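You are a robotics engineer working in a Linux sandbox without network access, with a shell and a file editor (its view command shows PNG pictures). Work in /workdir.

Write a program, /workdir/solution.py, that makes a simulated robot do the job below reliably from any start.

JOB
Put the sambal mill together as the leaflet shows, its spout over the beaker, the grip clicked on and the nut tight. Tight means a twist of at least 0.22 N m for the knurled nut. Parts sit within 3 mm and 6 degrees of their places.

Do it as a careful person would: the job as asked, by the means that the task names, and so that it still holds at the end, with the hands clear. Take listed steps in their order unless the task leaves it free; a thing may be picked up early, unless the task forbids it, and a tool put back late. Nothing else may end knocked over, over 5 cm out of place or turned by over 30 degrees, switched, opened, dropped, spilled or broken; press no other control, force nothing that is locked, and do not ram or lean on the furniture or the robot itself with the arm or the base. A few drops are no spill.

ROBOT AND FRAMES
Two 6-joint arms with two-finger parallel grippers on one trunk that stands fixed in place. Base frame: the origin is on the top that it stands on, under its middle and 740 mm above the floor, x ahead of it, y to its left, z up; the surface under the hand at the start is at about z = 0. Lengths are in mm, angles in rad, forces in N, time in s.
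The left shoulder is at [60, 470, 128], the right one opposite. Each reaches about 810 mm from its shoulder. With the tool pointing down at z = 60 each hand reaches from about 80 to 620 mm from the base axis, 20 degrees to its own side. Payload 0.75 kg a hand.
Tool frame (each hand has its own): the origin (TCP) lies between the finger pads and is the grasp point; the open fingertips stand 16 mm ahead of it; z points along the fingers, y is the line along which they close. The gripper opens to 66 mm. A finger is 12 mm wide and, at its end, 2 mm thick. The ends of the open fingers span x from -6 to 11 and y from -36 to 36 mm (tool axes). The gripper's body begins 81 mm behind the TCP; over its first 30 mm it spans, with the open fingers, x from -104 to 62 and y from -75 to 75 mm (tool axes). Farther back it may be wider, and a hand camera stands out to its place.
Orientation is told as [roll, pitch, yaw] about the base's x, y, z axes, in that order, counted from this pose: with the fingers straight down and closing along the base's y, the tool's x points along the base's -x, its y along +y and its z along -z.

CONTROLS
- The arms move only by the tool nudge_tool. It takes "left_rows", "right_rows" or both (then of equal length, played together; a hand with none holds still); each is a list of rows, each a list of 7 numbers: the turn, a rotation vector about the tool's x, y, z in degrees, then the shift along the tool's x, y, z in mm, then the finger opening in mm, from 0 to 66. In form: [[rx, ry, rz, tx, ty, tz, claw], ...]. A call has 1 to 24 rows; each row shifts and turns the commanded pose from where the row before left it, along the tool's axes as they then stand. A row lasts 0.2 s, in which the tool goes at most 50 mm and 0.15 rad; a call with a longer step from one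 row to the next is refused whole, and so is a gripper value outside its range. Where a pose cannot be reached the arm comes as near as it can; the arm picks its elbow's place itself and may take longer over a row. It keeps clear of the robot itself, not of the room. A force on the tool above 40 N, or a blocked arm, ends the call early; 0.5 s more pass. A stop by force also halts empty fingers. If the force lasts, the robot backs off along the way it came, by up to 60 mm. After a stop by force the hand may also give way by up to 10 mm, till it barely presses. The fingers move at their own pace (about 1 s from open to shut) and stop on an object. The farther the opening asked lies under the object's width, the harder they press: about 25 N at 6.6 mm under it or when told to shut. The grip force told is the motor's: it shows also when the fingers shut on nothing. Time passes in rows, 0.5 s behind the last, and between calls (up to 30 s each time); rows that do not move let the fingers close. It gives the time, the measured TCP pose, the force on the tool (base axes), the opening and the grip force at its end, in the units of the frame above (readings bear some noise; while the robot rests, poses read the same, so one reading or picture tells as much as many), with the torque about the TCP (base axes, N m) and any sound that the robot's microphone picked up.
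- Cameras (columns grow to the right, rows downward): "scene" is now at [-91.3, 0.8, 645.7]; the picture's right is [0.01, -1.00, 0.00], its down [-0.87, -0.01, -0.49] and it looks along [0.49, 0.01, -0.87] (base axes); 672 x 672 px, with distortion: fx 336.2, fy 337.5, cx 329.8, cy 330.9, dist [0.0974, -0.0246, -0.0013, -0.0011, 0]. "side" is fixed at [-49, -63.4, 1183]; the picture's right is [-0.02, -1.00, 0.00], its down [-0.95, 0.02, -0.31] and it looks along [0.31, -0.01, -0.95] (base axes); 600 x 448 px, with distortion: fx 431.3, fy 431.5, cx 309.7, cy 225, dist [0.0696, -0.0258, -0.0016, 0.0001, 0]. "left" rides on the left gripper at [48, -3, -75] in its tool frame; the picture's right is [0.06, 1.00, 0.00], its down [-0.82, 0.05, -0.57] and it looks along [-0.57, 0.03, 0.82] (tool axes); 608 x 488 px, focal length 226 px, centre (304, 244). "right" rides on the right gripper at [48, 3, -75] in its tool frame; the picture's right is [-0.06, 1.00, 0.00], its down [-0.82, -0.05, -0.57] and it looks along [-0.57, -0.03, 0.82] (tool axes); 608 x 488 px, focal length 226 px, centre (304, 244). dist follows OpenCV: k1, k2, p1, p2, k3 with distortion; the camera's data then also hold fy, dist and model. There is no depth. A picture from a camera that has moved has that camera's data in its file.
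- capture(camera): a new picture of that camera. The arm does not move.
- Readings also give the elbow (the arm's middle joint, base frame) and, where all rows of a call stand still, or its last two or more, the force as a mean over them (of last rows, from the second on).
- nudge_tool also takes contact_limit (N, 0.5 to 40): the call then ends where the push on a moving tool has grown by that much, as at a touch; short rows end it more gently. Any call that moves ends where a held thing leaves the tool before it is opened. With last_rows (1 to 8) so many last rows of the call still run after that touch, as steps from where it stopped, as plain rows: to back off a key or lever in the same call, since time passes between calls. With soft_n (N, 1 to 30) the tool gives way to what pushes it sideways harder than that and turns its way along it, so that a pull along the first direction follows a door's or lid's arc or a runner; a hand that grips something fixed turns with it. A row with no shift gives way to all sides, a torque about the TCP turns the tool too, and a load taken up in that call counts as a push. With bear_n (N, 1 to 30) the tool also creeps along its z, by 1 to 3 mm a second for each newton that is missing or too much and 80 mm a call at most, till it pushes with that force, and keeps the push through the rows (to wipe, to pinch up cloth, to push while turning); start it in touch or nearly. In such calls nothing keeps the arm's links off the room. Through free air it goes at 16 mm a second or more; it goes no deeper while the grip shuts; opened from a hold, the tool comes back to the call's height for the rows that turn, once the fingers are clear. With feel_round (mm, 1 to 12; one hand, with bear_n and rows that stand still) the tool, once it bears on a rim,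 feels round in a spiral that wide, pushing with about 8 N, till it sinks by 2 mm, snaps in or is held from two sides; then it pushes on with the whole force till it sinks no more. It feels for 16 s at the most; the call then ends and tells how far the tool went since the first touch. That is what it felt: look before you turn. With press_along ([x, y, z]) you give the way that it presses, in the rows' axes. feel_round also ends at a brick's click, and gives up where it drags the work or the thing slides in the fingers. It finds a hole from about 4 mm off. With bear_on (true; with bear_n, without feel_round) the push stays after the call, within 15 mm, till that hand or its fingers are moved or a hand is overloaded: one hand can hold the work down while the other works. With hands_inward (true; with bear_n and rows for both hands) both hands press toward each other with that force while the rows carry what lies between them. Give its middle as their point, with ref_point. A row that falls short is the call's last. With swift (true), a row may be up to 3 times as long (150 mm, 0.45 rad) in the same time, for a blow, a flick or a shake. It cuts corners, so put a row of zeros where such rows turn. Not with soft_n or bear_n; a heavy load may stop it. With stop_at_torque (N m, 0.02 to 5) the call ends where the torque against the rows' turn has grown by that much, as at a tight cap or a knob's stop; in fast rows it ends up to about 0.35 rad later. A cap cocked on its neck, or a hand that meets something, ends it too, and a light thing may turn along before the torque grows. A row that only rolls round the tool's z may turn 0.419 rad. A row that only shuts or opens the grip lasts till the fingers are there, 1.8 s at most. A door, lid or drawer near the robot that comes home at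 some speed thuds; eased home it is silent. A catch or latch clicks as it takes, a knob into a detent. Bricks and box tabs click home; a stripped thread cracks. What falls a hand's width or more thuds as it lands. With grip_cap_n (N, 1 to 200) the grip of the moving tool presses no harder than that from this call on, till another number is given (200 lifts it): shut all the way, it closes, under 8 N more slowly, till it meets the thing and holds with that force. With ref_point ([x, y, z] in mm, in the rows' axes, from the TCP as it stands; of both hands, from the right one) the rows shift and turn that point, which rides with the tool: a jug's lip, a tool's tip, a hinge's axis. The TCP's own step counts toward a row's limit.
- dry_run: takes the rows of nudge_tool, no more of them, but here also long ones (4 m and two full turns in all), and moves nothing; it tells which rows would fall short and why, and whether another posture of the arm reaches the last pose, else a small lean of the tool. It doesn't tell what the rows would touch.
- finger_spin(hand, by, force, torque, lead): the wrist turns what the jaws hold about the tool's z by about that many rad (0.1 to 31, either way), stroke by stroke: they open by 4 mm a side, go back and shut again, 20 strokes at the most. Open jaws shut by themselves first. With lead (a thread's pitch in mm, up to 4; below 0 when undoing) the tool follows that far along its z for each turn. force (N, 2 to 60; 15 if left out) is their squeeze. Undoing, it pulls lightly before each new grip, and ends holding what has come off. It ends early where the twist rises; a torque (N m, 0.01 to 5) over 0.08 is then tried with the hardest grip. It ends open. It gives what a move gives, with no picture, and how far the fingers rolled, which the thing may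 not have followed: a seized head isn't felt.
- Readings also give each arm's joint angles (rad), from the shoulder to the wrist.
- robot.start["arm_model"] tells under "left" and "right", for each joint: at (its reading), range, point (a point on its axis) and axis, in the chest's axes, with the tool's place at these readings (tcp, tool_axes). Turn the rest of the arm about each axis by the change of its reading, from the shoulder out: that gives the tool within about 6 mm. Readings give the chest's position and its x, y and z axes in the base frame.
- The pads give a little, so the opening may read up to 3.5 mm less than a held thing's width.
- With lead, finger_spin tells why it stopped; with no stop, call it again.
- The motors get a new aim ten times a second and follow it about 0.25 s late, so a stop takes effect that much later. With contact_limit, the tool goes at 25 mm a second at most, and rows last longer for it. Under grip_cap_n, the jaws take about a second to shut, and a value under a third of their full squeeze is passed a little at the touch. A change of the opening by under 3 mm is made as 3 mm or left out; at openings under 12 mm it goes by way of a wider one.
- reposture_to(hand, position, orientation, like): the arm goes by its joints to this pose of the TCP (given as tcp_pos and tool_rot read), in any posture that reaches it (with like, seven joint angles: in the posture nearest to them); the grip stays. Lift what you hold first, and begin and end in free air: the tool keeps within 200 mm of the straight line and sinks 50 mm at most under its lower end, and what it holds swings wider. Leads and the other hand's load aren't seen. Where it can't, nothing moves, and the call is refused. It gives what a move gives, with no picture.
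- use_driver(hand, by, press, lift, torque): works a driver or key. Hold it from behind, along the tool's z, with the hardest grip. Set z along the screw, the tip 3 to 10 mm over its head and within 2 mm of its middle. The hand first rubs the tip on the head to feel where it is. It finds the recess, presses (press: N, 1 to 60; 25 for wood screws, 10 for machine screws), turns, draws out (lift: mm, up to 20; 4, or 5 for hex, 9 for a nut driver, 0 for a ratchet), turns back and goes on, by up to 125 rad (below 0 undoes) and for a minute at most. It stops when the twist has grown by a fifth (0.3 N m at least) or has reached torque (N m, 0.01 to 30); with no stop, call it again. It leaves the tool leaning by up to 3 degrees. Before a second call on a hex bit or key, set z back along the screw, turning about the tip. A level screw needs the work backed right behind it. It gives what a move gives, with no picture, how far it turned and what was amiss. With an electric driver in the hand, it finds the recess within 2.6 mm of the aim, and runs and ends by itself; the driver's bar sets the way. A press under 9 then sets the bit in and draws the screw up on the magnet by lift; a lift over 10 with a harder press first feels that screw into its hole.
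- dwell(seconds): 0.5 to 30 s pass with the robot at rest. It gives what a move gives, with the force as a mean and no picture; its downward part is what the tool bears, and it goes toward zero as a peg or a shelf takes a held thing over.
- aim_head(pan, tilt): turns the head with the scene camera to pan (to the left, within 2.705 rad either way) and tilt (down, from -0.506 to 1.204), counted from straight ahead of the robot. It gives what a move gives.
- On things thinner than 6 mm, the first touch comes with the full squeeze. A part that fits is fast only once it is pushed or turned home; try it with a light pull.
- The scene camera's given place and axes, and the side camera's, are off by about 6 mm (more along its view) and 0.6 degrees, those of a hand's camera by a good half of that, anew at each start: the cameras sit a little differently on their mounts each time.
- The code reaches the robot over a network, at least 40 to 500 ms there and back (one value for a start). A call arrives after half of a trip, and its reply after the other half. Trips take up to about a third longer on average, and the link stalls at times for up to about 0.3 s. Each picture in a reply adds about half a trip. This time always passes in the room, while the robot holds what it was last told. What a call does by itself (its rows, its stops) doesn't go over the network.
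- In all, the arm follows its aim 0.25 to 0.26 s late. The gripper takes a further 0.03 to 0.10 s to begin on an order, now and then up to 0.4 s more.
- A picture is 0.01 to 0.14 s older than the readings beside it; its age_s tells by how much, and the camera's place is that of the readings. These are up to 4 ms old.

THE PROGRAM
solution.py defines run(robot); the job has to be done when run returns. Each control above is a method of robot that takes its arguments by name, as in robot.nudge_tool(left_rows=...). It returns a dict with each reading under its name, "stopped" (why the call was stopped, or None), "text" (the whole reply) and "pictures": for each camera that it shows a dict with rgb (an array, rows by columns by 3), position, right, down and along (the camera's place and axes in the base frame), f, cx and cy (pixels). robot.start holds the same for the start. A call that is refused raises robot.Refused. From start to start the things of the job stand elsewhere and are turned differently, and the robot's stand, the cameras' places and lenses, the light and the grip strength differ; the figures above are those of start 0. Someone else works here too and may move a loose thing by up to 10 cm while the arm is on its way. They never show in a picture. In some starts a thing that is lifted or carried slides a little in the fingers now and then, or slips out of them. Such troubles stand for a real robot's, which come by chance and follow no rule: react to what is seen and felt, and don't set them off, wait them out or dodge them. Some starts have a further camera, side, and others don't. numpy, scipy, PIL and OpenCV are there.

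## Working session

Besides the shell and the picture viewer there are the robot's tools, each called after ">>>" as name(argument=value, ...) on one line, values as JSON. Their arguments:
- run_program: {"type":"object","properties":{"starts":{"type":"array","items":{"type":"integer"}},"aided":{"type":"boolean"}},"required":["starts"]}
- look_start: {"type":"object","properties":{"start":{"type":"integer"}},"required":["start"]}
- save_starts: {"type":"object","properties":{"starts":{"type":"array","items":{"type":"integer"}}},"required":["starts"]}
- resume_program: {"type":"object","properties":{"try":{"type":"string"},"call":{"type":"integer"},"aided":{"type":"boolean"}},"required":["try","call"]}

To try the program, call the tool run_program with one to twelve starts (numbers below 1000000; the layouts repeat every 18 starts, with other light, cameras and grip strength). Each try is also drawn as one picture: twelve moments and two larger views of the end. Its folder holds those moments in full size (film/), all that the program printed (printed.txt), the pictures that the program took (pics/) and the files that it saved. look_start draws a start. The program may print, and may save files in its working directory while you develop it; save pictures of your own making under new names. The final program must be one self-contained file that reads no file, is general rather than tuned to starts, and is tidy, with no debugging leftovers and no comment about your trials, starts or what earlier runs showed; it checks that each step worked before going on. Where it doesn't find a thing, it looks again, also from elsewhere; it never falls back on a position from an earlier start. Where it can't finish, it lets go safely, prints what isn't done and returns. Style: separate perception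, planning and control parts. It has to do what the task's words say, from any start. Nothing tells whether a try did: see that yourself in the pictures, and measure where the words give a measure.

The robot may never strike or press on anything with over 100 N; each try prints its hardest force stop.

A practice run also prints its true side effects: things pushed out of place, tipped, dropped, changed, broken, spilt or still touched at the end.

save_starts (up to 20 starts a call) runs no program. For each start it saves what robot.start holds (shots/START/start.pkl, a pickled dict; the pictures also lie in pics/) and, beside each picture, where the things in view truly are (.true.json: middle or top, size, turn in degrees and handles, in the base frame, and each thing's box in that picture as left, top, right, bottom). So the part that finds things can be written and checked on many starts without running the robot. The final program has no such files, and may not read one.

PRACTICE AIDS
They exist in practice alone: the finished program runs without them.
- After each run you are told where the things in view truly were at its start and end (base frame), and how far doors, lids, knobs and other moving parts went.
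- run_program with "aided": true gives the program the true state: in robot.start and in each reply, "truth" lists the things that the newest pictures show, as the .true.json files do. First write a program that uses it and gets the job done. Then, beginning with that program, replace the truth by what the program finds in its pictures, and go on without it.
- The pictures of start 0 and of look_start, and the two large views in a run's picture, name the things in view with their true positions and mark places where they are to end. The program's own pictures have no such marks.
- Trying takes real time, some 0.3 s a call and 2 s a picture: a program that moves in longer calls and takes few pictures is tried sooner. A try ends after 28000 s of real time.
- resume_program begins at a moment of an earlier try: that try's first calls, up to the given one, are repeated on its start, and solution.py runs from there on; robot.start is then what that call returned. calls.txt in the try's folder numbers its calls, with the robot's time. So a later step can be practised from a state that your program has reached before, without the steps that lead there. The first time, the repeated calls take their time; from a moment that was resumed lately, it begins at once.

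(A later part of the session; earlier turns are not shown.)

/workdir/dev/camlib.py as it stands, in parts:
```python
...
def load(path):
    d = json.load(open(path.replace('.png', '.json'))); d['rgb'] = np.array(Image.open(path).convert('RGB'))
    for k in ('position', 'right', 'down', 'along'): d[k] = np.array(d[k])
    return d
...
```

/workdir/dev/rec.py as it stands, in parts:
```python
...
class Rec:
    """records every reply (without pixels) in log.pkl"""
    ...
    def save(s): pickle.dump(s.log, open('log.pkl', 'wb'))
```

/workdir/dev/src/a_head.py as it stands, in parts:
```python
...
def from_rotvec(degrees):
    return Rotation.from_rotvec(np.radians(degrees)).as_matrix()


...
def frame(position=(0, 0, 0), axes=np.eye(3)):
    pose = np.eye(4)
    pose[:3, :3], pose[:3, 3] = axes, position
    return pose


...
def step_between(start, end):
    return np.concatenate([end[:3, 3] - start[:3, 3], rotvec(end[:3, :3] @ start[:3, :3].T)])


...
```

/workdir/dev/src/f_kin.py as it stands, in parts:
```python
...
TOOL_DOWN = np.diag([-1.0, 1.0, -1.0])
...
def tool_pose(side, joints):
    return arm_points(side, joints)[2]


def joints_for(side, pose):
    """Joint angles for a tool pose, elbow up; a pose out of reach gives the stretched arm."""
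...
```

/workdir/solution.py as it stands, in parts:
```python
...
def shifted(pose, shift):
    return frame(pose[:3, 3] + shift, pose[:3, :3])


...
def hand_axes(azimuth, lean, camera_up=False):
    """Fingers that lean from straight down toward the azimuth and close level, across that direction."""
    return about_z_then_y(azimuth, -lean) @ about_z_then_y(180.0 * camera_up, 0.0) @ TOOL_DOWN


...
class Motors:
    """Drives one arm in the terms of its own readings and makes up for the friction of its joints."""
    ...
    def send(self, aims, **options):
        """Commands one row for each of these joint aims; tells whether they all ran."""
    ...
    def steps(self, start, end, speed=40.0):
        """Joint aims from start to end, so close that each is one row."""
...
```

```bash
cd /workdir; cat dev/src/a_head.py dev/src/b_shapes.py
```

```text
"""Assembles the sambal mill with two arms, guided by the head camera and the hand cameras.

The file has four parts: geometry (frames and the shapes of the things), perception, planning and control.
Lengths are in mm; angles are in degrees unless a name says otherwise.
"""
import cv2
import numpy as np
from scipy import ndimage
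from scipy.spatial.transform import Rotation

UP = np.array([0.0, 0.0, 1.0])


class Trouble(Exception):
    """A step did not work out."""


# ======================================================================================================
# Geometry
# ======================================================================================================

def turn(axis, degrees):
    """Rotation matrix about a named axis or a vector."""
    if isinstance(axis, str):
        axis = np.eye(3)['xyz'.index(axis)]
    return Rotation.from_rotvec(unit(axis) * np.radians(degrees)).as_matrix()


def rotvec(matrix):
    return np.degrees(Rotation.from_matrix(matrix).as_rotvec())


def from_rotvec(degrees):
    return Rotation.from_rotvec(np.radians(degrees)).as_matrix()


def unit(vector):
    vector = np.asarray(vector, float)
    return vector / (np.linalg.norm(vector, axis=-1, keepdims=True) + 1e-12)


def frame(position=(0, 0, 0), axes=np.eye(3)):
    pose = np.eye(4)
    pose[:3, :3], pose[:3, 3] = axes, position
    return pose


def standing(x, y, z=0.0, yaw=0.0):
    return frame((x, y, z), turn('z', yaw))


def inverse(pose):
    return frame(-pose[:3, :3].T @ pose[:3, 3], pose[:3, :3].T)


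def carry(pose, points):
    return np.asarray(points, float) @ pose[:3, :3].T + pose[:3, 3]


def shifted(pose, shift):
    return frame(pose[:3, 3] + shift, pose[:3, :3])


def stepped(pose, step):
    """The pose shifted by step[:3] and turned about its own origin by the rotation vector step[3:]."""
    return frame(pose[:3, 3] + step[:3], from_rotvec(step[3:]) @ pose[:3, :3])


def step_between(start, end):
    return np.concatenate([end[:3, 3] - start[:3, 3], rotvec(end[:3, :3] @ start[:3, :3].T)])


def yaw_of(pose):
    return np.degrees(np.arctan2(pose[1, 0] - pose[0, 1], pose[0, 0] + pose[1, 1]))


def angle_between(a, b):
    return np.degrees(np.arccos(np.clip(unit(a) @ unit(b), -1, 1)))


def wrap(degrees, period=360.0):
    return (degrees + period / 2) % period - period / 2


def aligning(a, b):
    """The smallest rotation that takes direction a to direction b."""
    axis = np.cross(a, b)
    return turn(axis, angle_between(a, b)) if np.linalg.norm(axis) > 1e-9 else np.eye(3)


def regular(corners, flats, phase=0.0, centre=(0, 0)):
    """Regular polygon by its width across flats; the first flat faces the direction phase."""
    angles = np.radians(phase + (np.arange(corners) + 0.5) * 360 / corners)
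    return np.c_[np.cos(angles), np.sin(angles)] * flats / 2 / np.cos(np.pi / corners) + centre


def rectangle(x0, x1, y0, y1):
    return np.array([(x0, y0), (x1, y0), (x1, y1), (x0, y1)], float)


class Outline:
    """A filled polygon with a quick test of whether points lie well inside it."""
    CELL = 0.25

    def __init__(self, corners, margin):
        corners = np.asarray(corners, float)
        self.low = corners.min(0) - 2
        size = np.ceil((corners.max(0) + 2 - self.low) / self.CELL).astype(int)
        grid = np.zeros((size[1], size[0]), np.uint8)
        cv2.fillPoly(grid, [np.round((corners - self.low) / self.CELL * 16).astype(np.int32)], 1, shift=4)
        reach = int(round(abs(margin) / self.CELL))
        self.grid = (cv2.erode if margin > 0 else cv2.dilate)(grid, np.ones((2 * reach + 1,) * 2, np.uint8)) > 0

    def holds(self, a, b):
        column = np.clip((a - self.low[0]) / self.CELL + 0.5, 0, self.grid.shape[1] - 1).astype(np.intp)
        row = np.clip((b - self.low[1]) / self.CELL + 0.5, 0, self.grid.shape[0] - 1).astype(np.intp)
        return self.grid[row, column]


class Shape:
    """A rigid thing: the edges that show in pictures and the solids that hide them."""
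    SKIN = 0.5

    def __init__(self, spacing=1.5):
        self.spacing = spacing
        self.points, self.tangents, self.labels = np.zeros((0, 3)), np.zeros((0, 3)), np.zeros(0, int)
        self.names, self.cones, self.solids = [], [], []
        self.low, self.high = np.full(3, np.inf), np.full(3, -np.inf)

    def _edge(self, points, tangents, name):
        self.points = np.vstack([self.points, points])
        self.tangents = np.vstack([self.tangents, tangents])
        self.labels = np.r_[self.labels, np.full(len(points), len(self.names))]
        self.names.append(name)
        return self

    def _grow(self, low, high):
        self.low, self.high = np.minimum(self.low, low), np.maximum(self.high, high)

    def ring(self, radius, z, centre=(0, 0), arc=(0, 360)):
        count = max(12, int(np.radians(arc[1] - arc[0]) * radius / self.spacing))
        angles = np.radians(arc[0] + (np.arange(count) + 0.5) / count * (arc[1] - arc[0]))
        cos, sin = np.cos(angles), np.sin(angles)
        points = np.c_[centre[0] + radius * cos, centre[1] + radius * sin, np.full(count, z)]
        return self._edge(points, np.c_[-sin, cos, np.zeros(count)], ('ring', radius, z, tuple(centre)))

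    def line(self, start, end):
        start, end = np.array(start, float), np.array(end, float)
        count = max(2, int(np.linalg.norm(end - start) / self.spacing))
        share = (np.arange(count)[:, None] + 0.5) / count
        return self._edge(start + share * (end - start), np.tile(unit(end - start), (count, 1)),
                          ('line', tuple(start), tuple(end)))

    def loop(self, corners, z):
        for a, b in zip(corners, np.roll(corners, -1, 0)):
            self.line((*a, z), (*b, z))
        return self

    def posts(self, corners, z0, z1):
        for corner in corners:
            self.line((*corner, z0), (*corner, z1))
        return self

    def flank(self, r0, z0, r1, z1, centre=(0, 0)):
        """The two outline edges of a cylinder or cone, which move with the viewpoint."""
        self.cones.append((r0, z0, r1, z1, centre, len(self.names)))
        self.names.append(('flank', r0, z0, r1, z1, tuple(centre)))
        return self

    def lathe(self, profile, centre=(0, 0)):
        profile = np.array(profile, float)
        radius = profile[:, 0].max()
        self._grow((centre[0] - radius, centre[1] - radius, profile[:, 1].min()),
                   (centre[0] + radius, centre[1] + radius, profile[:, 1].max()))
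        profile[profile[:, 0] == 0, 0] = -1.5
        outline = Outline(profile, self.SKIN)
        self.solids.append((True, lambda p: outline.holds(np.hypot(p[..., 0] - centre[0], p[..., 1] - centre[1]),
                                                          p[..., 2])))
        return self

    def prism(self, corners, z0, z1, solid=True):
        """Adds an upright prism or, with solid false, cuts it out of what has been added so far."""
        skin = self.SKIN if solid else -self.SKIN
        outline = Outline(corners, skin)
        if solid:
            self._grow((*np.min(corners, 0), z0), (*np.max(corners, 0), z1))
        self.solids.append((solid, lambda p: outline.holds(p[..., 0], p[..., 1])
                            & (p[..., 2] > z0 + skin) & (p[..., 2] < z1 - skin)))
        return self

    def holds(self, points):
        inside = np.zeros(points.shape[:-1], bool)
        for solid, test in self.solids:
            inside = inside | test(points) if solid else inside & ~test(points)
        return inside

    def hides(self, points, eye):
        """Which points (in the shape's frame) it hides from the eye."""
        hidden = np.zeros(len(points), bool)
        if not self.solids:
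            return hidden
        rays = eye - points
        length = np.linalg.norm(rays, axis=1)
        rays = rays / length[:, None] + 1e-9
        a, b = (self.low - points) / rays, (self.high - points) / rays
        enter = np.maximum(np.minimum(a, b).max(1), 0)
        leave = np.minimum(np.maximum(a, b).min(1), length)
        hit = np.flatnonzero(leave > enter)
        if len(hit):
            depth = enter[hit, None] + np.arange(0, (leave - enter)[hit].max() + 1, 1.0)
            depth = np.minimum(depth, leave[hit, None])
            hidden[hit] = self.holds(points[hit, None] + depth[..., None] * rays[hit, None]).any(1)
        return hidden

    def edges(self, eye):
        """Points, tangents and labels of all edges as seen from the eye (in the shape's frame)."""
        points, tangents, labels = [self.points], [self.tangents], [self.labels]
        for r0, z0, r1, z1, centre, label in self.cones:
            away = eye[:2] - centre
            cosine = (r0 + (r1 - r0) / (z1 - z0) * (eye[2] - z0)) / (np.hypot(*away) + 1e-9)
            if abs(cosine) >= 0.98:
                continue
            count = max(2, int(np.hypot(r1 - r0, z1 - z0) / self.spacing))
            share = (np.arange(count)[:, None] + 0.5) / count
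            for side in (-1, 1):
                angle = np.arctan2(away[1], away[0]) + side * np.arccos(cosine)
                out = np.array([np.cos(angle), np.sin(angle)])
                start, end = np.r_[centre + r0 * out, z0], np.r_[centre + r1 * out, z1]
                points.append(start + share * (end - start))
                tangents.append(np.tile(unit(end - start), (count, 1)))
                labels.append(np.full(count, label))
        return np.vstack(points), np.vstack(tangents), np.concatenate(labels)


# The shapes of the things. Each stands on z = 0 with its axis at the origin. The base's x runs from the beaker's
# ring to the spindle, the pan's spout points along its -x and the crank's arm along its +x.

PLATE_TOP, FLANGE_TOP, BOSS_TOP, SPINDLE_TOP, SPINDLE_RADIUS = 8.8, 69.0, 85.5, 216.0, 4.8
RING_X, CRANK_LENGTH, PIN_TOP = -92.6, 85.0, 35.0


def tube(spacing, inner, outer, z0, z1):
    shape = Shape(spacing).lathe([(inner, z0), (outer, z0), (outer, z1), (inner, z1)])
    return shape.ring(outer, z0).ring(outer, z1).ring(inner, z1).flank(outer, z0, outer, z1)


def base_shape():
    plate, boss, r = rectangle(-130.5, 54.3, -69.5, 69.5), regular(4, 20.2), SPINDLE_RADIUS
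    shape = Shape(1.5).prism(plate, 0, PLATE_TOP).loop(plate, PLATE_TOP).loop(plate, 0)
    for bolt in rectangle(-115.8, 40.3, -55.5, 55.5):
        shape.ring(6.6, 13.7, bolt)
    shape.ring(27.5, 11.2, (RING_X, 0))
    shape.lathe([(0, 0), (33.7, 0), (33.7, PLATE_TOP), (21.2, 22.8), (21.2, 63.5), (34, 63.5), (34, FLANGE_TOP),
                 (r, FLANGE_TOP), (r, SPINDLE_TOP), (0, SPINDLE_TOP)])
    shape.ring(21.2, 22.8).flank(21.2, 22.8, 21.2, 63.5).ring(34, 63.5).ring(34, FLANGE_TOP)
    shape.prism(boss, FLANGE_TOP - 1, BOSS_TOP).loop(boss, FLANGE_TOP).loop(boss, BOSS_TOP)
    shape.posts(boss, FLANGE_TOP, BOSS_TOP)
    return shape.flank(r, BOSS_TOP, r, SPINDLE_TOP).ring(r, SPINDLE_TOP).ring(r, 195.5)


def beaker_shape():
    shape = Shape(1.5).lathe([(0, 0), (26, 0), (28, 45), (26, 45), (24, 3), (0, 3)])
    return shape.ring(28, 45).ring(26, 45).ring(26, 0).ring(24, 3).flank(26, 0, 28, 45)


def pan_shape():
    hole = regular(4, 21.2)
    shape = Shape(1.5).lathe([(0, 0), (55, 0), (55, 28), (52, 28), (52, 4), (0, 4)]).prism(hole, -1, 4, False)
    shape.prism(rectangle(-80, -50, -13.8, 13.8), 0, 28).prism(rectangle(-81, -45, -11, 11), 4, 29, False)
    for radius, z in ((55, 28), (52, 28), (55, 0), (52, 4)):
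        shape.ring(radius, z, arc=(-166, 166))
    for side in (-1, 1):
        for y, z in ((13.8, 28), (11, 28), (13.8, 0), (11, 4)):
            shape.line((-52, side * y, z), (-80, side * y, z))
        shape.line((-80, side * 13.8, 0), (-80, side * 13.8, 28))
    return shape.line((-80, -11, 4), (-80, 11, 4)).loop(hole, 4).flank(55, 0, 55, 28)


def stone_shape():
    hole = regular(4, 21.0)
    shape = Shape(1.2).lathe([(0, 0), (29, 0), (29, 22), (0, 22)]).prism(hole, -1, 23, False)
    return shape.loop(hole, 22).ring(29, 22).ring(29, 0).flank(29, 0, 29, 22)


def runner_shape():
    hexagon = regular(6, 19.4, 30)
    shape = tube(1.2, 18.8, 29, 0, 21.5).lathe([(5.4, 0), (12.5, 0), (12.5, 67), (5.4, 67)])
    shape.prism(hexagon, 66, 78).loop(hexagon, 78).loop(hexagon, 67).posts(hexagon, 67, 78)
    return shape.flank(12.5, 21.5, 12.5, 67).ring(12.5, 67).ring(5.4, 80)


def hopper_shape():
    shape = Shape(1.5).lathe([(30, 0), (33, 0), (33, 6), (28, 11), (51, 35.4), (51, 46), (48, 46), (48, 36),
                              (23.6, 9.5), (23.6, 6), (30, 6)])
    shape.ring(51, 46).ring(48, 46).ring(51, 35.4).ring(48, 36).ring(23.6, 9.5).ring(33, 0).ring(33, 6)
    return shape.flank(51, 35.4, 51, 46).flank(28, 11, 51, 35.4).flank(33, 0, 33, 6)


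def crank_shape():
    end = (CRANK_LENGTH, 0)
    shape = Shape(1.0).lathe([(5.3, 0), (17, 0), (17, 14), (15, 14), (15, 17), (5.3, 17)])
    shape.prism(rectangle(12, CRANK_LENGTH, -8, 8), 0, 10.2)
    shape.lathe([(0, 0), (11, 0), (11, 10.2), (4, 10.2), (4, PIN_TOP), (0, PIN_TOP)], end)
    shape.ring(17, 0).ring(17, 14).ring(15, 17).ring(5.3, 17).flank(17, 0, 17, 14)
    shape.ring(11, 0, end).ring(11, 10.2, end, (-135, 135)).flank(11, 0, 11, 10.2, end)
    for y, z in ((-8, 0), (8, 0), (-8, 10.2), (8, 10.2)):
        shape.line((16, y, z), (CRANK_LENGTH - 8, y, z))
    return shape.flank(4, 10.2, 4, PIN_TOP - 1, end).ring(4, PIN_TOP - 1, end).ring(4, 10.2, end)


def nut_shape():
    return tube(0.8, 5.2, 16.8, 4, 15).lathe([(5.2, 0), (10, 0), (10, 5), (5.2, 5)])


def grip_shape():
    profile = [(11.5, 0), (11.5, 25), (14.8, 30), (14.8, 42), (10, 48)]
    shape = Shape(1.0).lathe([(0, 0)] + profile + [(0, 48)])
    for (r0, z0), (r1, z1) in zip(profile, profile[1:]):
        shape.flank(r0, z0, r1, z1)
    return shape.ring(11.5, 0).ring(14.8, 30).ring(14.8, 42).ring(10, 48)


SHAPES = {'base': base_shape(), 'beaker': beaker_shape(), 'pan': pan_shape(), 'stone': stone_shape(),
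          'spacer': tube(0.6, 5.8, 9, 0, 10).ring(5.8, 0), 'runner': runner_shape(), 'hopper': hopper_shape(),
          'crank': crank_shape(), 'spring': tube(0.6, 6.5, 9.4, 0.8, 17.2), 'nut': nut_shape(), 'grip': grip_shape()}
```

```bash
cd /workdir; cat dev/src/c_vision.py dev/src/f_kin.py dev/src/k_arm.py dev/rec.py dev/tools.py
```

```text
# ======================================================================================================
# Perception: pictures and the fitting of shapes to their edges
# ======================================================================================================

class View:
    """One picture with its camera."""

    def __init__(self, picture):
        self.rgb = np.asarray(picture['rgb'])[..., :3]
        axes = np.array([picture['right'], picture['down'], picture['along']], float).T
        self.pose = frame(picture['position'], Rotation.from_matrix(axes).as_matrix())
        self.focal = np.array([picture['f'], picture.get('fy', picture['f'])], float)
        self.centre = np.array([picture['cx'], picture['cy']], float) - 0.5
        self.dist = np.array(picture.get('dist', np.zeros(5)), float)
        self.size = np.array(self.rgb.shape[1::-1])
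        self.blocked = np.zeros(self.rgb.shape[:2], bool)
        self._slopes = {}

    @property
    def eye(self):
        return self.pose[:3, 3]

    def project(self, points):
        local = (np.asarray(points, float) - self.eye) @ self.pose[:3, :3]
        flat = local[..., :2] / np.maximum(local[..., 2:], 1.0)
        if self.dist.any():
            k1, k2, p1, p2, k3 = self.dist
            x, y = flat[..., 0], flat[..., 1]
            rr = np.minimum(x * x + y * y, 3.0)
            gain = 1 + rr * (k1 + rr * (k2 + rr * k3))
            flat = np.stack([x * gain + 2 * p1 * x * y + p2 * (rr + 2 * x * x),
                             y * gain + 2 * p2 * x * y + p1 * (rr + 2 * y * y)], -1)
        return flat * self.focal + self.centre

    def rays(self, pixels):
        flat = (np.asarray(pixels, float).reshape(-1, 2) - self.centre) / self.focal
        if self.dist.any():
            flat = cv2.undistortPoints(flat[:, None], np.eye(3), self.dist)[:, 0]
        return unit(np.c_[flat, np.ones(len(flat))] @ self.pose[:3, :3].T)

    def on_level(self, pixels, z):
        rays = self.rays(pixels)
        return self.eye + rays * ((z - self.eye[2]) / np.minimum(rays[:, 2], -1e-3))[:, None]

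    def shows(self, pixels, border=3):
        inside = ((pixels > border) & (pixels < self.size - 1 - border)).all(-1)
        at = np.clip(np.round(pixels), 0, self.size - 1).astype(np.intp)
        return inside & ~self.blocked[at[..., 1], at[..., 0]]

    def slopes(self, blur):
        """Structure tensor (xx, xy, yy) of the picture's colour slopes, in units of the grain's slope."""
        if blur not in self._slopes:
            tone = cv2.GaussianBlur(np.sqrt(self.rgb.astype(np.float32) + 6), (0, 0), blur)
            grey = tone.mean(2, keepdims=True)
            tone = np.concatenate([grey, 1.2 * (tone - grey)], 2)
            gx, gy = (cv2.Scharr(tone, cv2.CV_32F, dx, 1 - dx, scale=1 / 32) for dx in (1, 0))
            tensor = np.dstack([(gx * gx).sum(2), (gx * gy).sum(2), (gy * gy).sum(2)])
            grain = max(float(np.median(tensor[..., 0] + tensor[..., 2])) / 2, (0.012 / blur) ** 2)
            self._slopes[blur] = tensor / grain
        return self._slopes[blur]

    def contrast(self, pixels, normals, blur):
        """How sharply the picture changes across the given normals (pixels: rows by columns by 2)."""
        where = pixels.astype(np.float32)
        tensor = cv2.remap(self.slopes(blur), where[..., 0], where[..., 1], cv2.INTER_LINEAR)
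        nx, ny = normals[..., 0], normals[..., 1]
        across = tensor[..., 0] * nx * nx + 2 * tensor[..., 1] * nx * ny + tensor[..., 2] * ny * ny
        along = tensor[..., 0] + tensor[..., 2] - across
        return np.sqrt(np.maximum(across - 2.0 * along, 0))


def edge_worth(contrast):
    """From 0 for grain to 1 for a plain edge."""
    return contrast ** 2 / (contrast ** 2 + 6.0 ** 2)


class Trace:
    """The edges of a shape that one view can see, in the shape's frame."""

    def __init__(self, view, shape, pose, others=()):
        eye = carry(inverse(pose), view.eye)
        points, tangents, labels = shape.edges(eye)
        world = carry(pose, points)
        keep = view.shows(view.project(world)) & ((world - view.eye) @ view.pose[:3, 2] > 20)
        keep[keep] = ~shape.hides(points[keep], eye)
        for other, other_pose in others:
            back = inverse(other_pose)
            keep[keep] = ~other.hides(carry(back, world[keep]), carry(back, view.eye))
        self.view, self.points, self.tangents, self.labels = view, points[keep], tangents[keep], labels[keep]
        self.lengths = np.minimum(self.place(pose)[3] * shape.spacing, 4.0)

    def place(self, pose):
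        """World points, their pixels, the edges' normals in the picture and pixels per mm along the edges."""
        world = carry(pose, self.points)
        pixels = self.view.project(world)
        along = (self.view.project(world + 0.1 * self.tangents @ pose[:3, :3].T) - pixels) * 10
        return world, pixels, unit(along)[:, ::-1] * (1, -1), np.linalg.norm(along, axis=1)

    def score(self, pose, blur=0.8):
        """The share of the edges' length that the picture bears out."""
        if not len(self.points):
            return 0.0
        _, pixels, normals, _ = self.place(pose)
        worth = edge_worth(self.view.contrast(pixels[None], normals[None], blur)[0])
        return float(worth @ self.lengths / self.lengths.sum())

    def match(self, pose, spread):
        """For each point the offset to the likeliest edge across it, its weight and its change per pose step."""
        world, pixels, normals, _ = self.place(pose)
        offsets = np.arange(-2.5 * spread - 1, 2.5 * spread + 1.01, 0.5)
        contrast = self.view.contrast(pixels[:, None] + offsets[:, None] * normals[:, None], normals[:, None],
                                      0.8 if spread < 3 else 1.4)
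        before, here, after = contrast[:, :-2], contrast[:, 1:-1], contrast[:, 2:]
        peak = (here >= before) & (here > after)
        where = offsets[1:-1] + 0.25 * (after - before) / np.maximum(2 * here - before - after, 1e-6) * peak
        merit = peak * edge_worth(here) * np.exp(-0.5 * (where / spread) ** 2)
        best = np.argmax(merit * (1 + 0.15 * np.log1p(here)), 1)
        rows = np.arange(len(best))
        pull = np.stack([((self.view.project(world + 0.1 * axis) - pixels) * normals).sum(1) * 10
                         for axis in np.eye(3)], 1)
        change = np.c_[pull, np.radians(np.cross(world - pose[:3, 3], pull))]
        return where[rows, best], merit[rows, best] * self.lengths, change


class Fit:
    """A fitted pose, the share of its edges that were found, their length in pixels and the pose's covariance."""

    def __init__(self, pose, score, length, covariance):
        self.pose, self.score, self.length, self.covariance = pose, score, length, covariance


def fit_shape(view, shape, pose, doubt, others=(), spreads=(4, 3, 2, 2, 1.3, 1.3, 0.9, 0.9), prior=None):
    """Moves the pose till the shape's edges lie on the picture's.

    doubt holds the six standard deviations (or the covariance) of the prior pose, by default the given one.
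    """
    prior = pose if prior is None else prior
    doubt = np.asarray(doubt, float)
    belief = np.diag(1 / doubt ** 2) if doubt.ndim == 1 else np.linalg.inv(doubt)
    known = belief
    for count, spread in enumerate(spreads):
        if count % 3 == 0:
            trace = Trace(view, shape, pose, others)
            if len(trace.points) < 8:
                return Fit(pose, 0.0, 0.0, np.linalg.inv(belief))
        offsets, weights, change = trace.match(pose, spread)
        weights = weights * 0.4 / max(spread, 1.0)
        known = belief + change.T @ (change * weights[:, None])
        pull = change.T @ (weights * offsets) + belief @ step_between(pose, prior)
        pose = stepped(pose, np.linalg.solve(known, pull))
    return Fit(pose, trace.score(pose), float(trace.lengths.sum()), np.linalg.inv(known))


# ======================================================================================================
# Planning: the arms' kinematics
# ======================================================================================================

SHOULDERS = {'left': np.array([60.0, 470.0, 128.0]), 'right': np.array([60.0, -470.0, 128.0])}
JOINT_LOW = np.array([-170.0, -100.0, 6.0, -170.0, 10.0, -171.0])
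JOINT_HIGH = np.array([170.0, 66.0, 172.0, 170.0, 122.0, 171.0])
UPPER_ARM, FOREARM, HAND = np.array([60.0, 0.0, 300.0]), 300.0, 200.0
TOOL_DOWN = np.diag([-1.0, 1.0, -1.0])


def about_z_then_y(first, second):
    a, b = np.radians(first), np.radians(second)
    ca, sa, cb, sb = np.cos(a), np.sin(a), np.cos(b), np.sin(b)
    return np.array([[ca * cb, -sa, ca * sb], [sa * cb, ca, sa * sb], [-sb, 0.0, cb]])


def arm_points(side, joints):
    """Elbow, wrist and tool pose at these joint angles."""
    elbow = SHOULDERS[side] + about_z_then_y(joints[0], joints[1]) @ UPPER_ARM
    forearm = about_z_then_y(joints[0], joints[1] + joints[2])
    wrist = elbow + FOREARM * forearm[:, 2]
    axes = forearm @ about_z_then_y(joints[3], joints[4]) @ about_z_then_y(joints[5], 0.0)
    return elbow, wrist, frame(wrist + HAND * axes[:, 2], axes)


def tool_pose(side, joints):
    return arm_points(side, joints)[2]


def joints_for(side, pose):
    """Joint angles for a tool pose, elbow up; a pose out of reach gives the stretched arm."""
    wrist = pose[:3, 3] - HAND * pose[:3, 2] - SHOULDERS[side]
    upper, crook = np.linalg.norm(UPPER_ARM), np.arctan2(UPPER_ARM[0], UPPER_ARM[2])
    bend = np.arccos(np.clip((wrist @ wrist - upper ** 2 - FOREARM ** 2) / (2 * upper * FOREARM), -1, 1))
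    lean = np.arctan2(np.hypot(wrist[0], wrist[1]), wrist[2]) \
        - np.arctan2(FOREARM * np.sin(bend), upper + FOREARM * np.cos(bend))
    heading = np.arctan2(wrist[1], wrist[0])
    hand = about_z_then_y(np.degrees(heading), np.degrees(lean + bend)).T @ pose[:3, :3]
    return np.degrees([heading, lean - crook, bend + crook, np.arctan2(hand[1, 2], hand[0, 2]),
                       np.arccos(np.clip(hand[2, 2], -1, 1)), np.arctan2(hand[2, 1], -hand[2, 0])])


def joint_room(joints):
    """Degrees to the nearest joint limit or to the stretched elbow; below zero the pose is not to be had."""
    return min((joints - JOINT_LOW).min(), (JOINT_HIGH - joints).min(), joints[2] - 30.0)


def hand_axes(azimuth, lean, camera_up=False):
    """Fingers that lean from straight down toward the azimuth and close level, across that direction."""
    return about_z_then_y(azimuth, -lean) @ about_z_then_y(180.0 * camera_up, 0.0) @ TOOL_DOWN


# ======================================================================================================
# Control: one arm
# ======================================================================================================

class Motors:
    """Drives one arm in the terms of its own readings and makes up for the friction of its joints."""

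    def __init__(self, robot, side):
        self.robot, self.side = robot, side
        self.reply = robot.start
        self.command = self.pose
        self.claw = 66.0
        self.lag_up = np.array([0.4, 0.65, 0.05, 0.5, 0.4, 0.45])
        self.lag_down = np.array([-0.4, -0.38, -0.95, -0.5, -0.1, -0.45])

    def read(self, name):
        return self.reply[f'{self.side}_{name}']

    @property
    def pose(self):
        return frame(self.read('tcp_pos'), Rotation.from_euler('xyz', self.read('tool_rot')).as_matrix() @ TOOL_DOWN)

    @property
    def joints(self):
        return joints_for(self.side, self.pose)

    @property
    def aim(self):
        return joints_for(self.side, self.command)

    @property
    def sag(self):
        return (self.lag_up + self.lag_down) / 2

    def send(self, aims, **options):
        """Commands one row for each of these joint aims; tells whether they all ran."""
        for first in range(0, len(aims), 24):
            rows, pose = [], self.command
            for aim in aims[first:first + 24]:
                step, pose = inverse(pose) @ tool_pose(self.side, aim), tool_pose(self.side, aim)
                rows.append([float(value) for value in (*rotvec(step[:3, :3]), *step[:3, 3], self.claw)])
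            self.reply = self.robot.nudge_tool(**{f'{self.side}_rows': rows}, **options)
            if self.reply['stopped'] or 'short' in self.reply['text']:
                self.command = self.pose
                return False
            self.command = pose
        return True

    def steps(self, start, end, speed=40.0):
        """Joint aims from start to end, so close that each is one row."""
        poses = [tool_pose(self.side, start + share * (end - start)) for share in np.linspace(0, 1, 9)]
        moves = np.array([step_between(a, b) for a, b in zip(poses, poses[1:])])
        count = max(np.linalg.norm(moves[:, :3], axis=1).max() * 8 / speed,
                    np.linalg.norm(moves[:, 3:], axis=1).max() * 8 / min(7.5, speed / 3),
                    np.abs(end - start).max() / 10, 1)
        count = int(np.ceil(count))
        return [start + (end - start) * (k + 1) / count for k in range(count)]

    def lead(self, change):
        """How far the aims must run ahead of joints that are to change by this much."""
        return np.where(change > 0.012, self.lag_up, np.where(change < -0.012, self.lag_down, self.sag))

    def creep(self, target, speed=6.0):
        """One slow move to these joint angles that ends with the joints relaxed; learns from what it misses."""
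        start = self.joints
        change = target - start
        aims = [aim + self.lead(change) for aim in self.steps(start, target, speed)]
        ran = self.send(self.steps(self.aim, aims[0], 30.0)[:-1] + aims + [aims[-1], aims[-1], target + self.sag])
        missed = np.clip(target - self.joints, -0.25, 0.25)
        self.lag_up += 0.7 * missed * (change > 0.012)
        self.lag_down += 0.7 * missed * (change < -0.012)
        return ran


import pickle
np.set_printoptions(suppress=True, precision=2, linewidth=170)
class Rec:
    """records every reply (without pixels) in log.pkl"""
    def __init__(s, robot):
        s._r = robot; s.start = robot.start; s.Refused = robot.Refused; s.log = [('start', {}, s._strip(robot.start))]
    def _strip(s, r):
        r = dict(r); r['pictures'] = {k: {a: b for a, b in v.items() if a != 'rgb'} for k, v in r.get('pictures', {}).items()}; return r
    def __getattr__(s, n):
        f = getattr(s._r, n)
        def g(**kw):
            r = f(**kw); s.log.append((n, kw, s._strip(r))); return r
        return g
    def save(s): pickle.dump(s.log, open('log.pkl', 'wb'))
import json, glob, pickle, sys, os, time
import numpy as np, cv2
from PIL import Image, ImageDraw
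np.set_printoptions(suppress=True, precision=2, linewidth=170)
for _f in sorted(glob.glob('/workdir/dev/src/*.py')):
    exec(compile(open(_f).read(), _f, 'exec'))
def loadv(path):
    d = json.load(open(path.replace('.png', '.json'))); d['rgb'] = np.array(Image.open(path).convert('RGB'))
    return View(d)
def overlay(view, items, scale=3, box=None, pad=12, others=(), gamma=0.7, size=None, text=None):
    pix = []
    for k, (shape, pose) in enumerate(items):
        t = Trace(view, shape, pose, [o for j, o in enumerate(items) if j != k] + list(others))
        pix.append(t.place(pose)[1])
    if box is None:
        allp = np.vstack(pix)
        if len(allp) == 0: allp = np.array([[0, 0], view.size])
        lo = np.maximum(allp.min(0)-pad, 0).astype(int); hi = np.minimum(allp.max(0)+pad, view.size).astype(int)
        box = (*lo, *hi)
    if size: scale = size/max(box[2]-box[0], box[3]-box[1])
    im = Image.fromarray((255*(view.rgb/255.)**gamma).astype(np.uint8)).crop(box)
    im = im.resize((int(im.width*scale), int(im.height*scale)), Image.BICUBIC)
    d = ImageDraw.Draw(im)
    for k, P in enumerate(pix):
        for u, v in (P+0.5-box[:2])*scale:
            d.rectangle((u-0.5, v-0.5, u+0.5, v+0.5), fill=[(255, 0, 0), (0, 80, 255), (255, 0, 255), (255, 255, 0)][k % 4])
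    if text: d.text((2, 2), text, fill=(255, 0, 255))
    return im
def tile(ims, out, cols=4):
    w = max(i.width for i in ims); h = max(i.height for i in ims)
    W = Image.new('RGB', (w*min(cols, len(ims)), h*((len(ims)+cols-1)//cols)))
    for i, im in enumerate(ims): W.paste(im, ((i % cols)*w, (i//cols)*h))
    W.save(out)
def search(view, shape, pose, doubt, n=150, keep=6, others=(), seed=0):
    rng = np.random.default_rng(seed); tr = Trace(view, shape, pose, others)
    c = [stepped(pose, rng.normal(size=6)*doubt*0.8) for _ in range(n*10)]
    s = [tr.score(p, 1.4) for p in c]
    fits = [fit_shape(view, shape, c[i], doubt, others, prior=pose) for i in np.argsort(s)[::-1][:keep]]
    return max(fits, key=lambda f: f.score)
def report(shape, obs, spread=1.3):
    """joint LSQ of per-edge offsets (fixed poses)"""
    acc = {}
    for view, pose, others in obs:
        t = Trace(view, shape, pose, others); off, w, ch = t.match(pose, spread); pull = ch[:, :3] @ pose[:3, :3]
        for l in np.unique(t.labels):
            m = t.labels == l; nm = shape.names[l]
            if nm[0] == 'line':
                tg = t.tangents[m][0]; a = unit(np.cross(tg, UP)) if abs(tg[2]) < .9 else np.array([1., 0, 0]); b = UP if abs(tg[2]) < .9 else np.array([0, 1., 0])
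                J = np.c_[pull[m] @ a, pull[m] @ b]
            else:
                rad = t.points[m].copy(); rad[:, :2] -= nm[-1]; rad[:, 2] = 0
                J = np.c_[(pull[m]*unit(rad)).sum(1), pull[m][:, 2]]
            acc.setdefault(l, []).append((J, off[m], w[m], t.lengths[m]))
    for l, v in sorted(acc.items()):
        J, o, w, L = (np.concatenate([x[i] for x in v]) for i in range(4))
        d = np.linalg.solve(J.T @ (J*w[:, None]) + np.eye(2)*2, J.T @ (w*o))
        if L.sum() > 25: print(str([np.round(x, 1).tolist() if not isinstance(x, str) else x for x in shape.names[l]]).replace(' ', ''), 'd', d, 'q %.2f L %d' % (w.sum()/L.sum(), L.sum()))
```

View /workdir/start0/pics/000_scene.png

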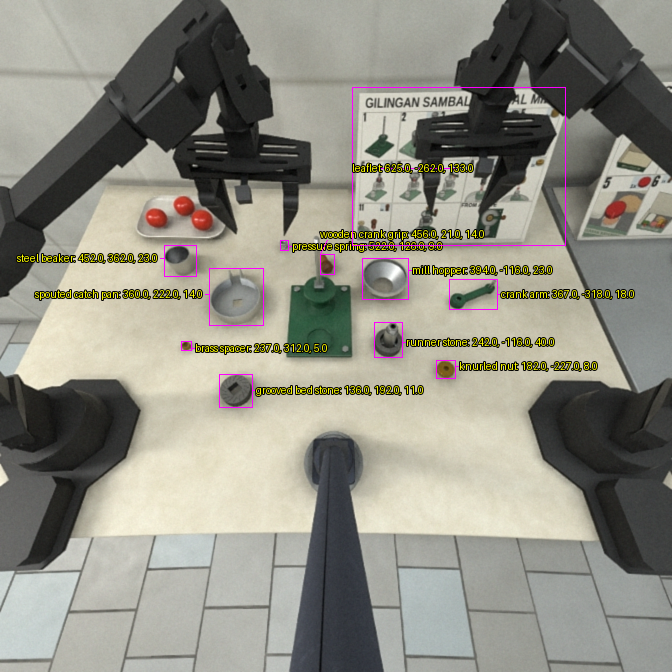

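```bash
cd /workdir; tail -60 solution.py; cat runs/007_start3/printed.txt | head -70; ls v | tail -50
```

```text
    def steps(self, start, end, speed=40.0):
        """Joint aims from start to end, so close that each is one row."""
        poses = [tool_pose(self.side, start + share * (end - start)) for share in np.linspace(0, 1, 9)]
        moves = np.array([step_between(a, b) for a, b in zip(poses, poses[1:])])
        count = max(np.linalg.norm(moves[:, :3], axis=1).max() * 8 / speed,
                    np.linalg.norm(moves[:, 3:], axis=1).max() * 8 / min(7.5, speed / 3),
                    np.abs(end - start).max() / 10, 1)
        count = int(np.ceil(count))
        return [start + (end - start) * (k + 1) / count for k in range(count)]

    def lead(self, change):
        """How far the aims must run ahead of joints that are to change by this much."""
        return np.where(change > 0.012, self.lag_up, np.where(change < -0.012, self.lag_down, self.sag))

    def creep(self, target, speed=6.0):
        """One slow move to these joint angles that ends with the joints relaxed; learns from what it misses."""
        start = self.joints
        change = target - start
        aims = [aim + self.lead(change) for aim in self.steps(start, target, speed)]
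        ran = self.send(self.steps(self.aim, aims[0], 30.0)[:-1] + aims + [aims[-1], aims[-1], target + self.sag])
        missed = np.clip(target - self.joints, -0.25, 0.25)
        self.lag_up += 0.7 * missed * (change > 0.012)
        self.lag_down += 0.7 * missed * (change < -0.012)
        return ran


import pickle
np.set_printoptions(suppress=True, precision=2, linewidth=170)
class Rec:
    """records every reply (without pixels) in log.pkl"""
    def __init__(s, robot):
        s._r = robot; s.start = robot.start; s.Refused = robot.Refused; s.log = [('start', {}, s._strip(robot.start))]
    def _strip(s, r):
        r = dict(r); r['pictures'] = {k: {a: b for a, b in v.items() if a != 'rgb'} for k, v in r.get('pictures', {}).items()}; return r
    def __getattr__(s, n):
        f = getattr(s._r, n)
        def g(**kw):
            r = f(**kw); s.log.append((n, kw, s._strip(r))); return r
        return g
    def save(s): pickle.dump(s.log, open('log.pkl', 'wb'))
def run(robot):
    robot = Rec(robot); rng = np.random.default_rng(0)
    for side, sg in (('left', 1), ('right', -1)):
        m = Motors(robot, side)
        P = frame((330, 110*sg, 270), hand_axes(-40*sg, 42, True))
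        q = joints_for(side, P); print(q)
        m.send(m.steps(m.aim, joints_for(side, frame((280, 230*sg, 300), hand_axes(-30*sg, 20)))))
        m.send(m.steps(m.aim, q))
        for k in range(7):
            T = shifted(P, rng.normal(size=3)*(4 if k < 3 else 1)); out = []
            for it in range(3):
                m.creep(joints_for(side, T)); out.append(step_between(T, m.pose)[:3].round(1))
            pic = View(robot.capture(camera=side)['pictures'][side]); p0 = m.pose
            m.reply = robot.dwell(seconds=3)
            print(*out, 'creep', step_between(p0, m.pose)[:3].round(1), 'mount', (inverse(p0) @ pic.pose)[:3, 3].round(1))
        print(m.lag_up, m.lag_down)
        m.send(m.steps(m.aim, joints_for(side, frame((280, 330*sg, 300), hand_axes(-30*sg, 20)))))
    r = robot.nudge_tool(right_rows=[[0, 0, 0, -45, 0, -20, 66]]*10); print([l for l in r['text'].split('\n') if 'short' in l or 'command' in l], r['stopped'], [k for k in r if not k.startswith(('left_', 'right_'))])
    robot.save()
[-58.56  -7.29 100.07  16.67  47.96 154.65]
[-2.6  0.4 -0.8] [ 1.6  0.5 -0.2] [-0.9 -0.8  0.9] creep [0.2 0.2 0.2] mount [ 48.5  -2.9 -74.4]
[ 1.1  0.5 -0.9] [-0.4 -0.8  0.1] [ 0.4  1.  -0.8] creep [ 0.1 -0.1  0.4] mount [ 48.6  -2.9 -74.6]
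[-0.3 -1.4  0.9] [ 0.4  1.4 -2.2] [1.2 0.5 2.1] creep [-0.2  0.   0. ] mount [ 48.4  -2.8 -74.4]
[0.5 1.  0.2] [ 0.6 -0.2 -0.5] [-0.2 -0.5 -0.4] creep [0.1 0.  0.3] mount [ 48.6  -2.5 -74.5]
[ 0.7 -0.8  0.9] [ 0.1 -0.1 -0.1] [ 0.3 -1.2  1.6] creep [ 0.   0.1 -0.2] mount [ 48.4  -2.8 -74.8]
[-1.2  0.9 -1.8] [-0.2 -0.5 -0.1] [ 0.  -0.8  0.4] creep [0.1 0.2 0. ] mount [ 48.7  -2.9 -74.9]
[-0.8  0.3 -0.4] [-0.1  1.  -0.2] [ 0.3  1.  -0.4] creep [ 0.  -0.1  0.3] mount [ 48.7  -2.7 -74.8]
[ 0.13  0.74 -0.1   0.44  0.22  0.01] [-0.31 -0.33 -1.05  0.    0.04 -0.34]
[  58.56   -7.29  100.07  -16.67   47.96 -154.65]
[ 0.  -0.3 -0.1] [-0.1 -0.8 -0.4] [ 0.7 -1.5 -0.9] creep [-0.3  0.   0.4] mount [ 47.4   2.6 -74.1]
[-0.8 -1.2 -2.2] [-0.4  2.   2.3] [ 0.4 -0.4 -0.6] creep [-0.1 -0.1  0.1] mount [ 47.5   2.6 -74.3]
[-1.2 -0.3  0.8] [ 1.8 -1.9  0.6] [-2.4  1.2 -0.6] creep [1.1 0.5 0.7] mount [ 48.5   2.7 -74.7]
[-0.7  0.7 -1. ] [-0.3  1.5  1.6] [ 0.1 -0.7 -1.1] creep [0.1 0.1 0.5] mount [ 47.8   2.8 -74.1]
[-0.1 -0.7 -1. ] [ 1.2 -0.7  0.7] [ 0.3 -0.4 -0.1] creep [0.  0.1 0.6] mount [ 47.8   2.3 -74.4]
[ 1.2 -0.1  0.3] [ 1.  -0.2  0.2] [-0.5 -0.9 -1.2] creep [0.2 0.  0.6] mount [ 47.8   2.7 -74.2]
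[0.5 1.2 1.6] [0.1 0.6 0.7] [-0.5 -0.9 -0.8] creep [0.1 0.2 0.7] mount [ 47.9   2.4 -74.4]
[ 0.38  0.78 -0.38  0.42  0.18  0.08] [-0.36 -0.18 -1.23 -0.12  0.04 -0.74]
['right hand out of reach, approached as far as the arm can: row 5 (row 5: the arm is stretched; short by 41.0 mm and 0.0 rad)'] None ['stopped', 'text', 'time_s', 'right hand out of reach, approached as far as the arm can', "right joints allow a turn about the tool's z of", 'chest position', 'chest axes', 'head pan, tilt', 'pictures']
a.png
a0.png
a1.png
a2.png
j2.pkl
j3.pkl
scenes0.png
scenes1.png
```

```bash
cd /workdir; cat > dev/p1.py <<'EOF'
import sys; sys.path.insert(0,'/workdir/dev')
from tools import *
log = pickle.load(open('runs/007_start3/log.pkl','rb'))
def pose(r, side): return frame(r[side+'_tcp_pos'], Rotation.from_euler('xyz', r[side+'_tool_rot']).as_matrix() @ TOOL_DOWN)
side='left'
cmd = pose(log[0][2], side); qp=None
np.set_printoptions(precision=3)
print(log[3][2]['text'])
for n,kw,r in log[1:24]:
    if n=='capture': continue
    aims=[]
    for row in kw.get(side+'_rows',[]):
        cmd = cmd @ frame(row[3:6], from_rotvec(row[:3])); aims.append(joints_for(side,cmd))
    q = joints_for(side, pose(r,side))
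    if qp is not None and len(aims)>2: print(n, len(aims), 'aim-qp', aims[-2]-qp, 'dq', q-qp, 'lag', aims[-2]-q)
    elif qp is not None: print(n, 'dq', q-qp)
    qp=q
print(r['left_tcp_pos'], r['left_tool_rot'], r['left_joint angles'])
EOF
python3 dev/p1.py
```

```text
time_s: 9.1
left_tcp_pos: [330.2, 112.2, 275.0]
left_tool_rot: [0.009, 0.742, 2.457]
left_contact_force: [0.3, -1.4, 3.8]
left_torque: [0.09, 0.1, 0.11]
left_gripper_width: 66.0
left_grip_force: 0.0
left_joint angles: [1.019, -0.136, 0.0, 1.744, -0.29, 0.84, -2.695]
left_elbow: [70.1, 453.8, 433.1]
right_tcp_pos: [274.3, -89.0, 310.2]
right_tool_rot: [-0.018, 0.013, 0.009]
right_contact_force: [1.9, 3.0, 2.4]
right_torque: [-0.04, 0.08, -0.01]
right_gripper_width: 66.0
right_grip_force: 0.1
right_joint angles: [1.058, 0.391, 0.0, 0.742, 0.003, 2.03, 1.049]
right_elbow: [143.0, -321.9, 382.9]
left joints allow a turn about the tool's z of: [0.349, -5.76]
chest position: [-0.0, 0.1, 127.9]
chest axes: [[1.0, 0.0, 0.0], [0.0, 1.0, 0.0], [0.0, 0.0, 1.0]]
head pan, tilt: [0.035, 0.988]
nudge_tool 24 aim-qp [ -5.933   8.98    2.682   8.634 -29.955 156.308] dq [ -5.979   8.713   2.931   8.774 -31.096 163.045] lag [ 0.045  0.267 -0.249 -0.14   1.14  -6.737]
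nudge_tool dq [-0.555  0.862  0.03   0.928 -2.656 13.313]
nudge_tool 4 aim-qp [-0.529  1.359 -1.472 -0.651  0.721  0.988] dq [-0.319  0.477 -0.257 -0.404  0.516  0.789] lag [-0.209  0.881 -1.215 -0.247  0.205  0.199]
nudge_tool 4 aim-qp [ 0.591  1.043 -1.39   0.753 -0.295 -0.701] dq [ 0.245  0.39  -0.406  0.699 -0.052 -0.831] lag [ 0.346  0.653 -0.984  0.054 -0.243  0.13 ]
nudge_tool 4 aim-qp [-0.321 -0.539  0.191 -0.771 -0.342  0.855] dq [-0.174 -0.161 -0.037 -0.577  0.001  0.466] lag [-0.147 -0.378  0.228 -0.194 -0.344  0.389]
dwell dq [ 0.049 -0.014 -0.023 -0.049  0.022  0.077]
nudge_tool 4 aim-qp [-0.274  0.975  0.31   0.686 -0.605 -0.519] dq [ 0.007  0.371  0.186  0.541 -0.329 -0.302] lag [-0.281  0.604  0.124  0.145 -0.276 -0.216]
nudge_tool 4 aim-qp [-0.35  -0.475 -1.076 -0.413  0.288  0.414] dq [-0.304 -0.046 -0.065  0.178 -0.011 -0.193] lag [-0.045 -0.429 -1.012 -0.591  0.299  0.607]
nudge_tool 4 aim-qp [ 0.568 -0.465  0.154 -0.766  0.323  0.782] dq [ 0.41  -0.133  0.213 -0.628 -0.053  0.621] lag [ 0.158 -0.331 -0.059 -0.138  0.376  0.161]
dwell dq [-0.011 -0.028  0.005  0.068 -0.078 -0.049]
nudge_tool 5 aim-qp [ 1.309 -0.672  1.07  -0.869 -1.289  1.376] dq [ 1.05  -0.322  1.029 -0.837 -1.333  1.159] lag [ 0.258 -0.35   0.041 -0.032  0.044  0.218]
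nudge_tool 4 aim-qp [ 0.286  0.146  0.07   0.4    0.677 -0.372] dq [0.197 0.054 0.228 0.098 0.489 0.023] lag [ 0.089  0.092 -0.158  0.302  0.188 -0.395]
nudge_tool 4 aim-qp [-0.265 -0.4   -1.203  0.374 -0.27  -0.507] dq [ 0.01  -0.176 -0.301  0.118 -0.278 -0.148] lag [-0.275 -0.224 -0.902  0.256  0.007 -0.359]
dwell dq [-0.014  0.03  -0.083 -0.065  0.16   0.044]
nudge_tool 5 aim-qp [-1.777  0.763 -1.319  1.32   1.112 -2.018] dq [-1.438 -0.026 -0.195  1.112  0.737 -1.686] lag [-0.339  0.79  -1.124  0.208  0.374 -0.333]
nudge_tool 4 aim-qp [-0.419  0.899 -1.255 -0.145  0.471  0.281] dq [-0.121  0.358 -0.377  0.064  0.361  0.   ] lag [-0.298  0.542 -0.878 -0.209  0.11   0.281]
nudge_tool 4 aim-qp [-0.076 -0.463  0.087 -0.29  -0.25   0.296] dq [ 0.05  -0.186  0.257 -0.385 -0.402  0.194] lag [-0.125 -0.277 -0.17   0.095  0.152  0.103]
dwell dq [ 0.015  0.007 -0.065 -0.027  0.051  0.042]
[328.6, 108.9, 269.9] [0.004, 0.733, 2.444] [1.026, -0.126, 0.0, 1.745, -0.29, 0.836, -2.697]
```

```bash
cd /workdir; cat > dev/p1.py <<'EOF'
import sys; sys.path.insert(0,'/workdir/dev')
from tools import *
log = pickle.load(open('runs/007_start3/log.pkl','rb'))
def pose(r, side): return frame(r[side+'_tcp_pos'], Rotation.from_euler('xyz', r[side+'_tool_rot']).as_matrix() @ TOOL_DOWN)
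np.set_printoptions(precision=3)
for side in ('left','right'):
  D=[];E=[]
  for n,kw,r in log[1:]:
    if n=='capture': continue
    q = joints_for(side, pose(r,side)); j=np.degrees(np.array(r[side+'_joint angles'])[[0,1,3,4,5,6]])
    if abs(q[4]-48)>5: continue
    s=np.sign(q*j); D.append(q-j*s); E.append(step_between(pose(r,side), tool_pose(side,j*s)))
  print(s, np.mean(D,0), np.std(D,0)); print(np.mean(E,0), np.std(E,0))
for n,kw,r in log[5:12]:
    if n=='capture': print(r['pictures'], r['text'])
print(log[0][2]['arm_model']['left'])
EOF
python3 dev/p1.py
```

```text
[-1.  1.  1. -1.  1. -1.] [ 0.004 -0.108  0.072 -0.008  0.067 -0.061] [0.043 0.045 0.056 0.086 0.067 0.094]
[ 0.298 -0.585 -0.163  0.012 -0.047 -0.069] [0.233 0.233 0.484 0.07  0.068 0.055]
[1. 1. 1. 1. 1. 1.] [-0.002 -0.111  0.057  0.027  0.095  0.028] [0.051 0.043 0.058 0.075 0.065 0.086]
[ 0.356  0.598 -0.227  0.003 -0.053  0.051] [0.297 0.193 0.388 0.063 0.054 0.048]
{'left': {'position': array([321.1, 120. , 361.2]), 'right': array([-0.608, -0.793,  0.044]), 'down': array([-0.791,  0.6  , -0.119]), 'along': array([ 0.068, -0.108, -0.992]), 'f': 226.1, 'cx': 304.0, 'cy': 244.0, 'age_s': 0.024}} taken
{'at': [1.04493, 0.24574, 0.0, 0.96395, 0.00052, 1.95267, 1.03952], 'range': [[-3.05433, 3.05433], [-1.81514, 1.22173], [0.0, 0.0], [0.03491, 3.10669], [-3.05433, 3.05433], [-1.8326, 2.19911], [-3.05433, 3.05433]], 'point': [[60.0, 470.0, -48.0], [60.0, 470.0, 0.0], [60.0, 470.0, 0.0], [125.6, 356.9, 276.5], [219.5, 195.1, 347.2], [266.5, 114.2, 382.6], [265.4, 116.1, 277.8]], 'axis': [[0.0, 0.0, -1.0], [0.8649, 0.502, 0.0], [0.0, 0.0, 0.0], [0.8649, 0.502, 0.0], [-0.4696, 0.8091, -0.3534], [0.865, 0.5018, -0.0004], [0.0108, -0.0178, 0.9998]], 'slides': [False, False, False, False, False, False, False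], 'tcp': [264.4, 117.8, 182.8], 'tool_axes': [[-0.9999, 0.0047, 0.0101], [0.0048, 0.9998, 0.0177], [-0.01, 0.0178, -0.9998]]}
```

```bash
cd /workdir; cat > dev/t_fine.py <<'EOF'
def run(robot):
    robot = Rec(robot); rng = np.random.default_rng(0)
    side, sg = 'left', 1
    m = Motors(robot, side)
    P = frame((330, 130*sg, 290), hand_axes(-40*sg, 42, True))
    q = joints_for(side, P)
    m.send(m.steps(m.aim, joints_for(side, frame((280, 230*sg, 300), hand_axes(-30*sg, 20)))))
    m.send(m.steps(m.aim, q))
    # A: staircase
    for k in range(44):
        s = 0.08*(1 if k < 14 else -1 if k < 30 else 1)
        m.send([m.aim + s])
        print('A', k, (m.aim-q)[0].round(2), (m.joints-q))
    # B: back off and approach
    sgn = np.sign(joints_for(side, shifted(P, (0, 0, -5))) - q); sgn[sgn == 0] = 1
    lag = np.where(sgn > 0, m.lag_up, m.lag_down)
    for k in range(4):
        T = shifted(P, rng.normal(size=3)*2); t = joints_for(side, T); out = []
        for it in range(3):
            a = t + lag
            m.send([a - 1.6*sgn, a - 1.6*sgn] + [a - sgn*x for x in (0.8, 0.5, 0.3, 0.15, 0.05, 0)])
            out.append(step_between(T, m.pose)[:3].round(1)); lag = lag + 0.8*(t - m.joints)
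        print('B', *out, lag)
    # C: dither
    sag = m.sag.copy()
    for k in range(4):
        T = shifted(P, rng.normal(size=3)*2); t = joints_for(side, T); out = []
        for it in range(3):
            a = t + sag
            m.send([a + x*(-1)**i for i, x in enumerate(np.linspace(0.9, 0.25, 14))] + [a])
            out.append(step_between(T, m.pose)[:3].round(1)); sag = sag + 0.8*(t - m.joints)
        print('C', *out, sag)
    robot.save()
EOF
cat dev/src/*.py dev/rec.py dev/t_fine.py > solution.py
```

```text
(no output)
```

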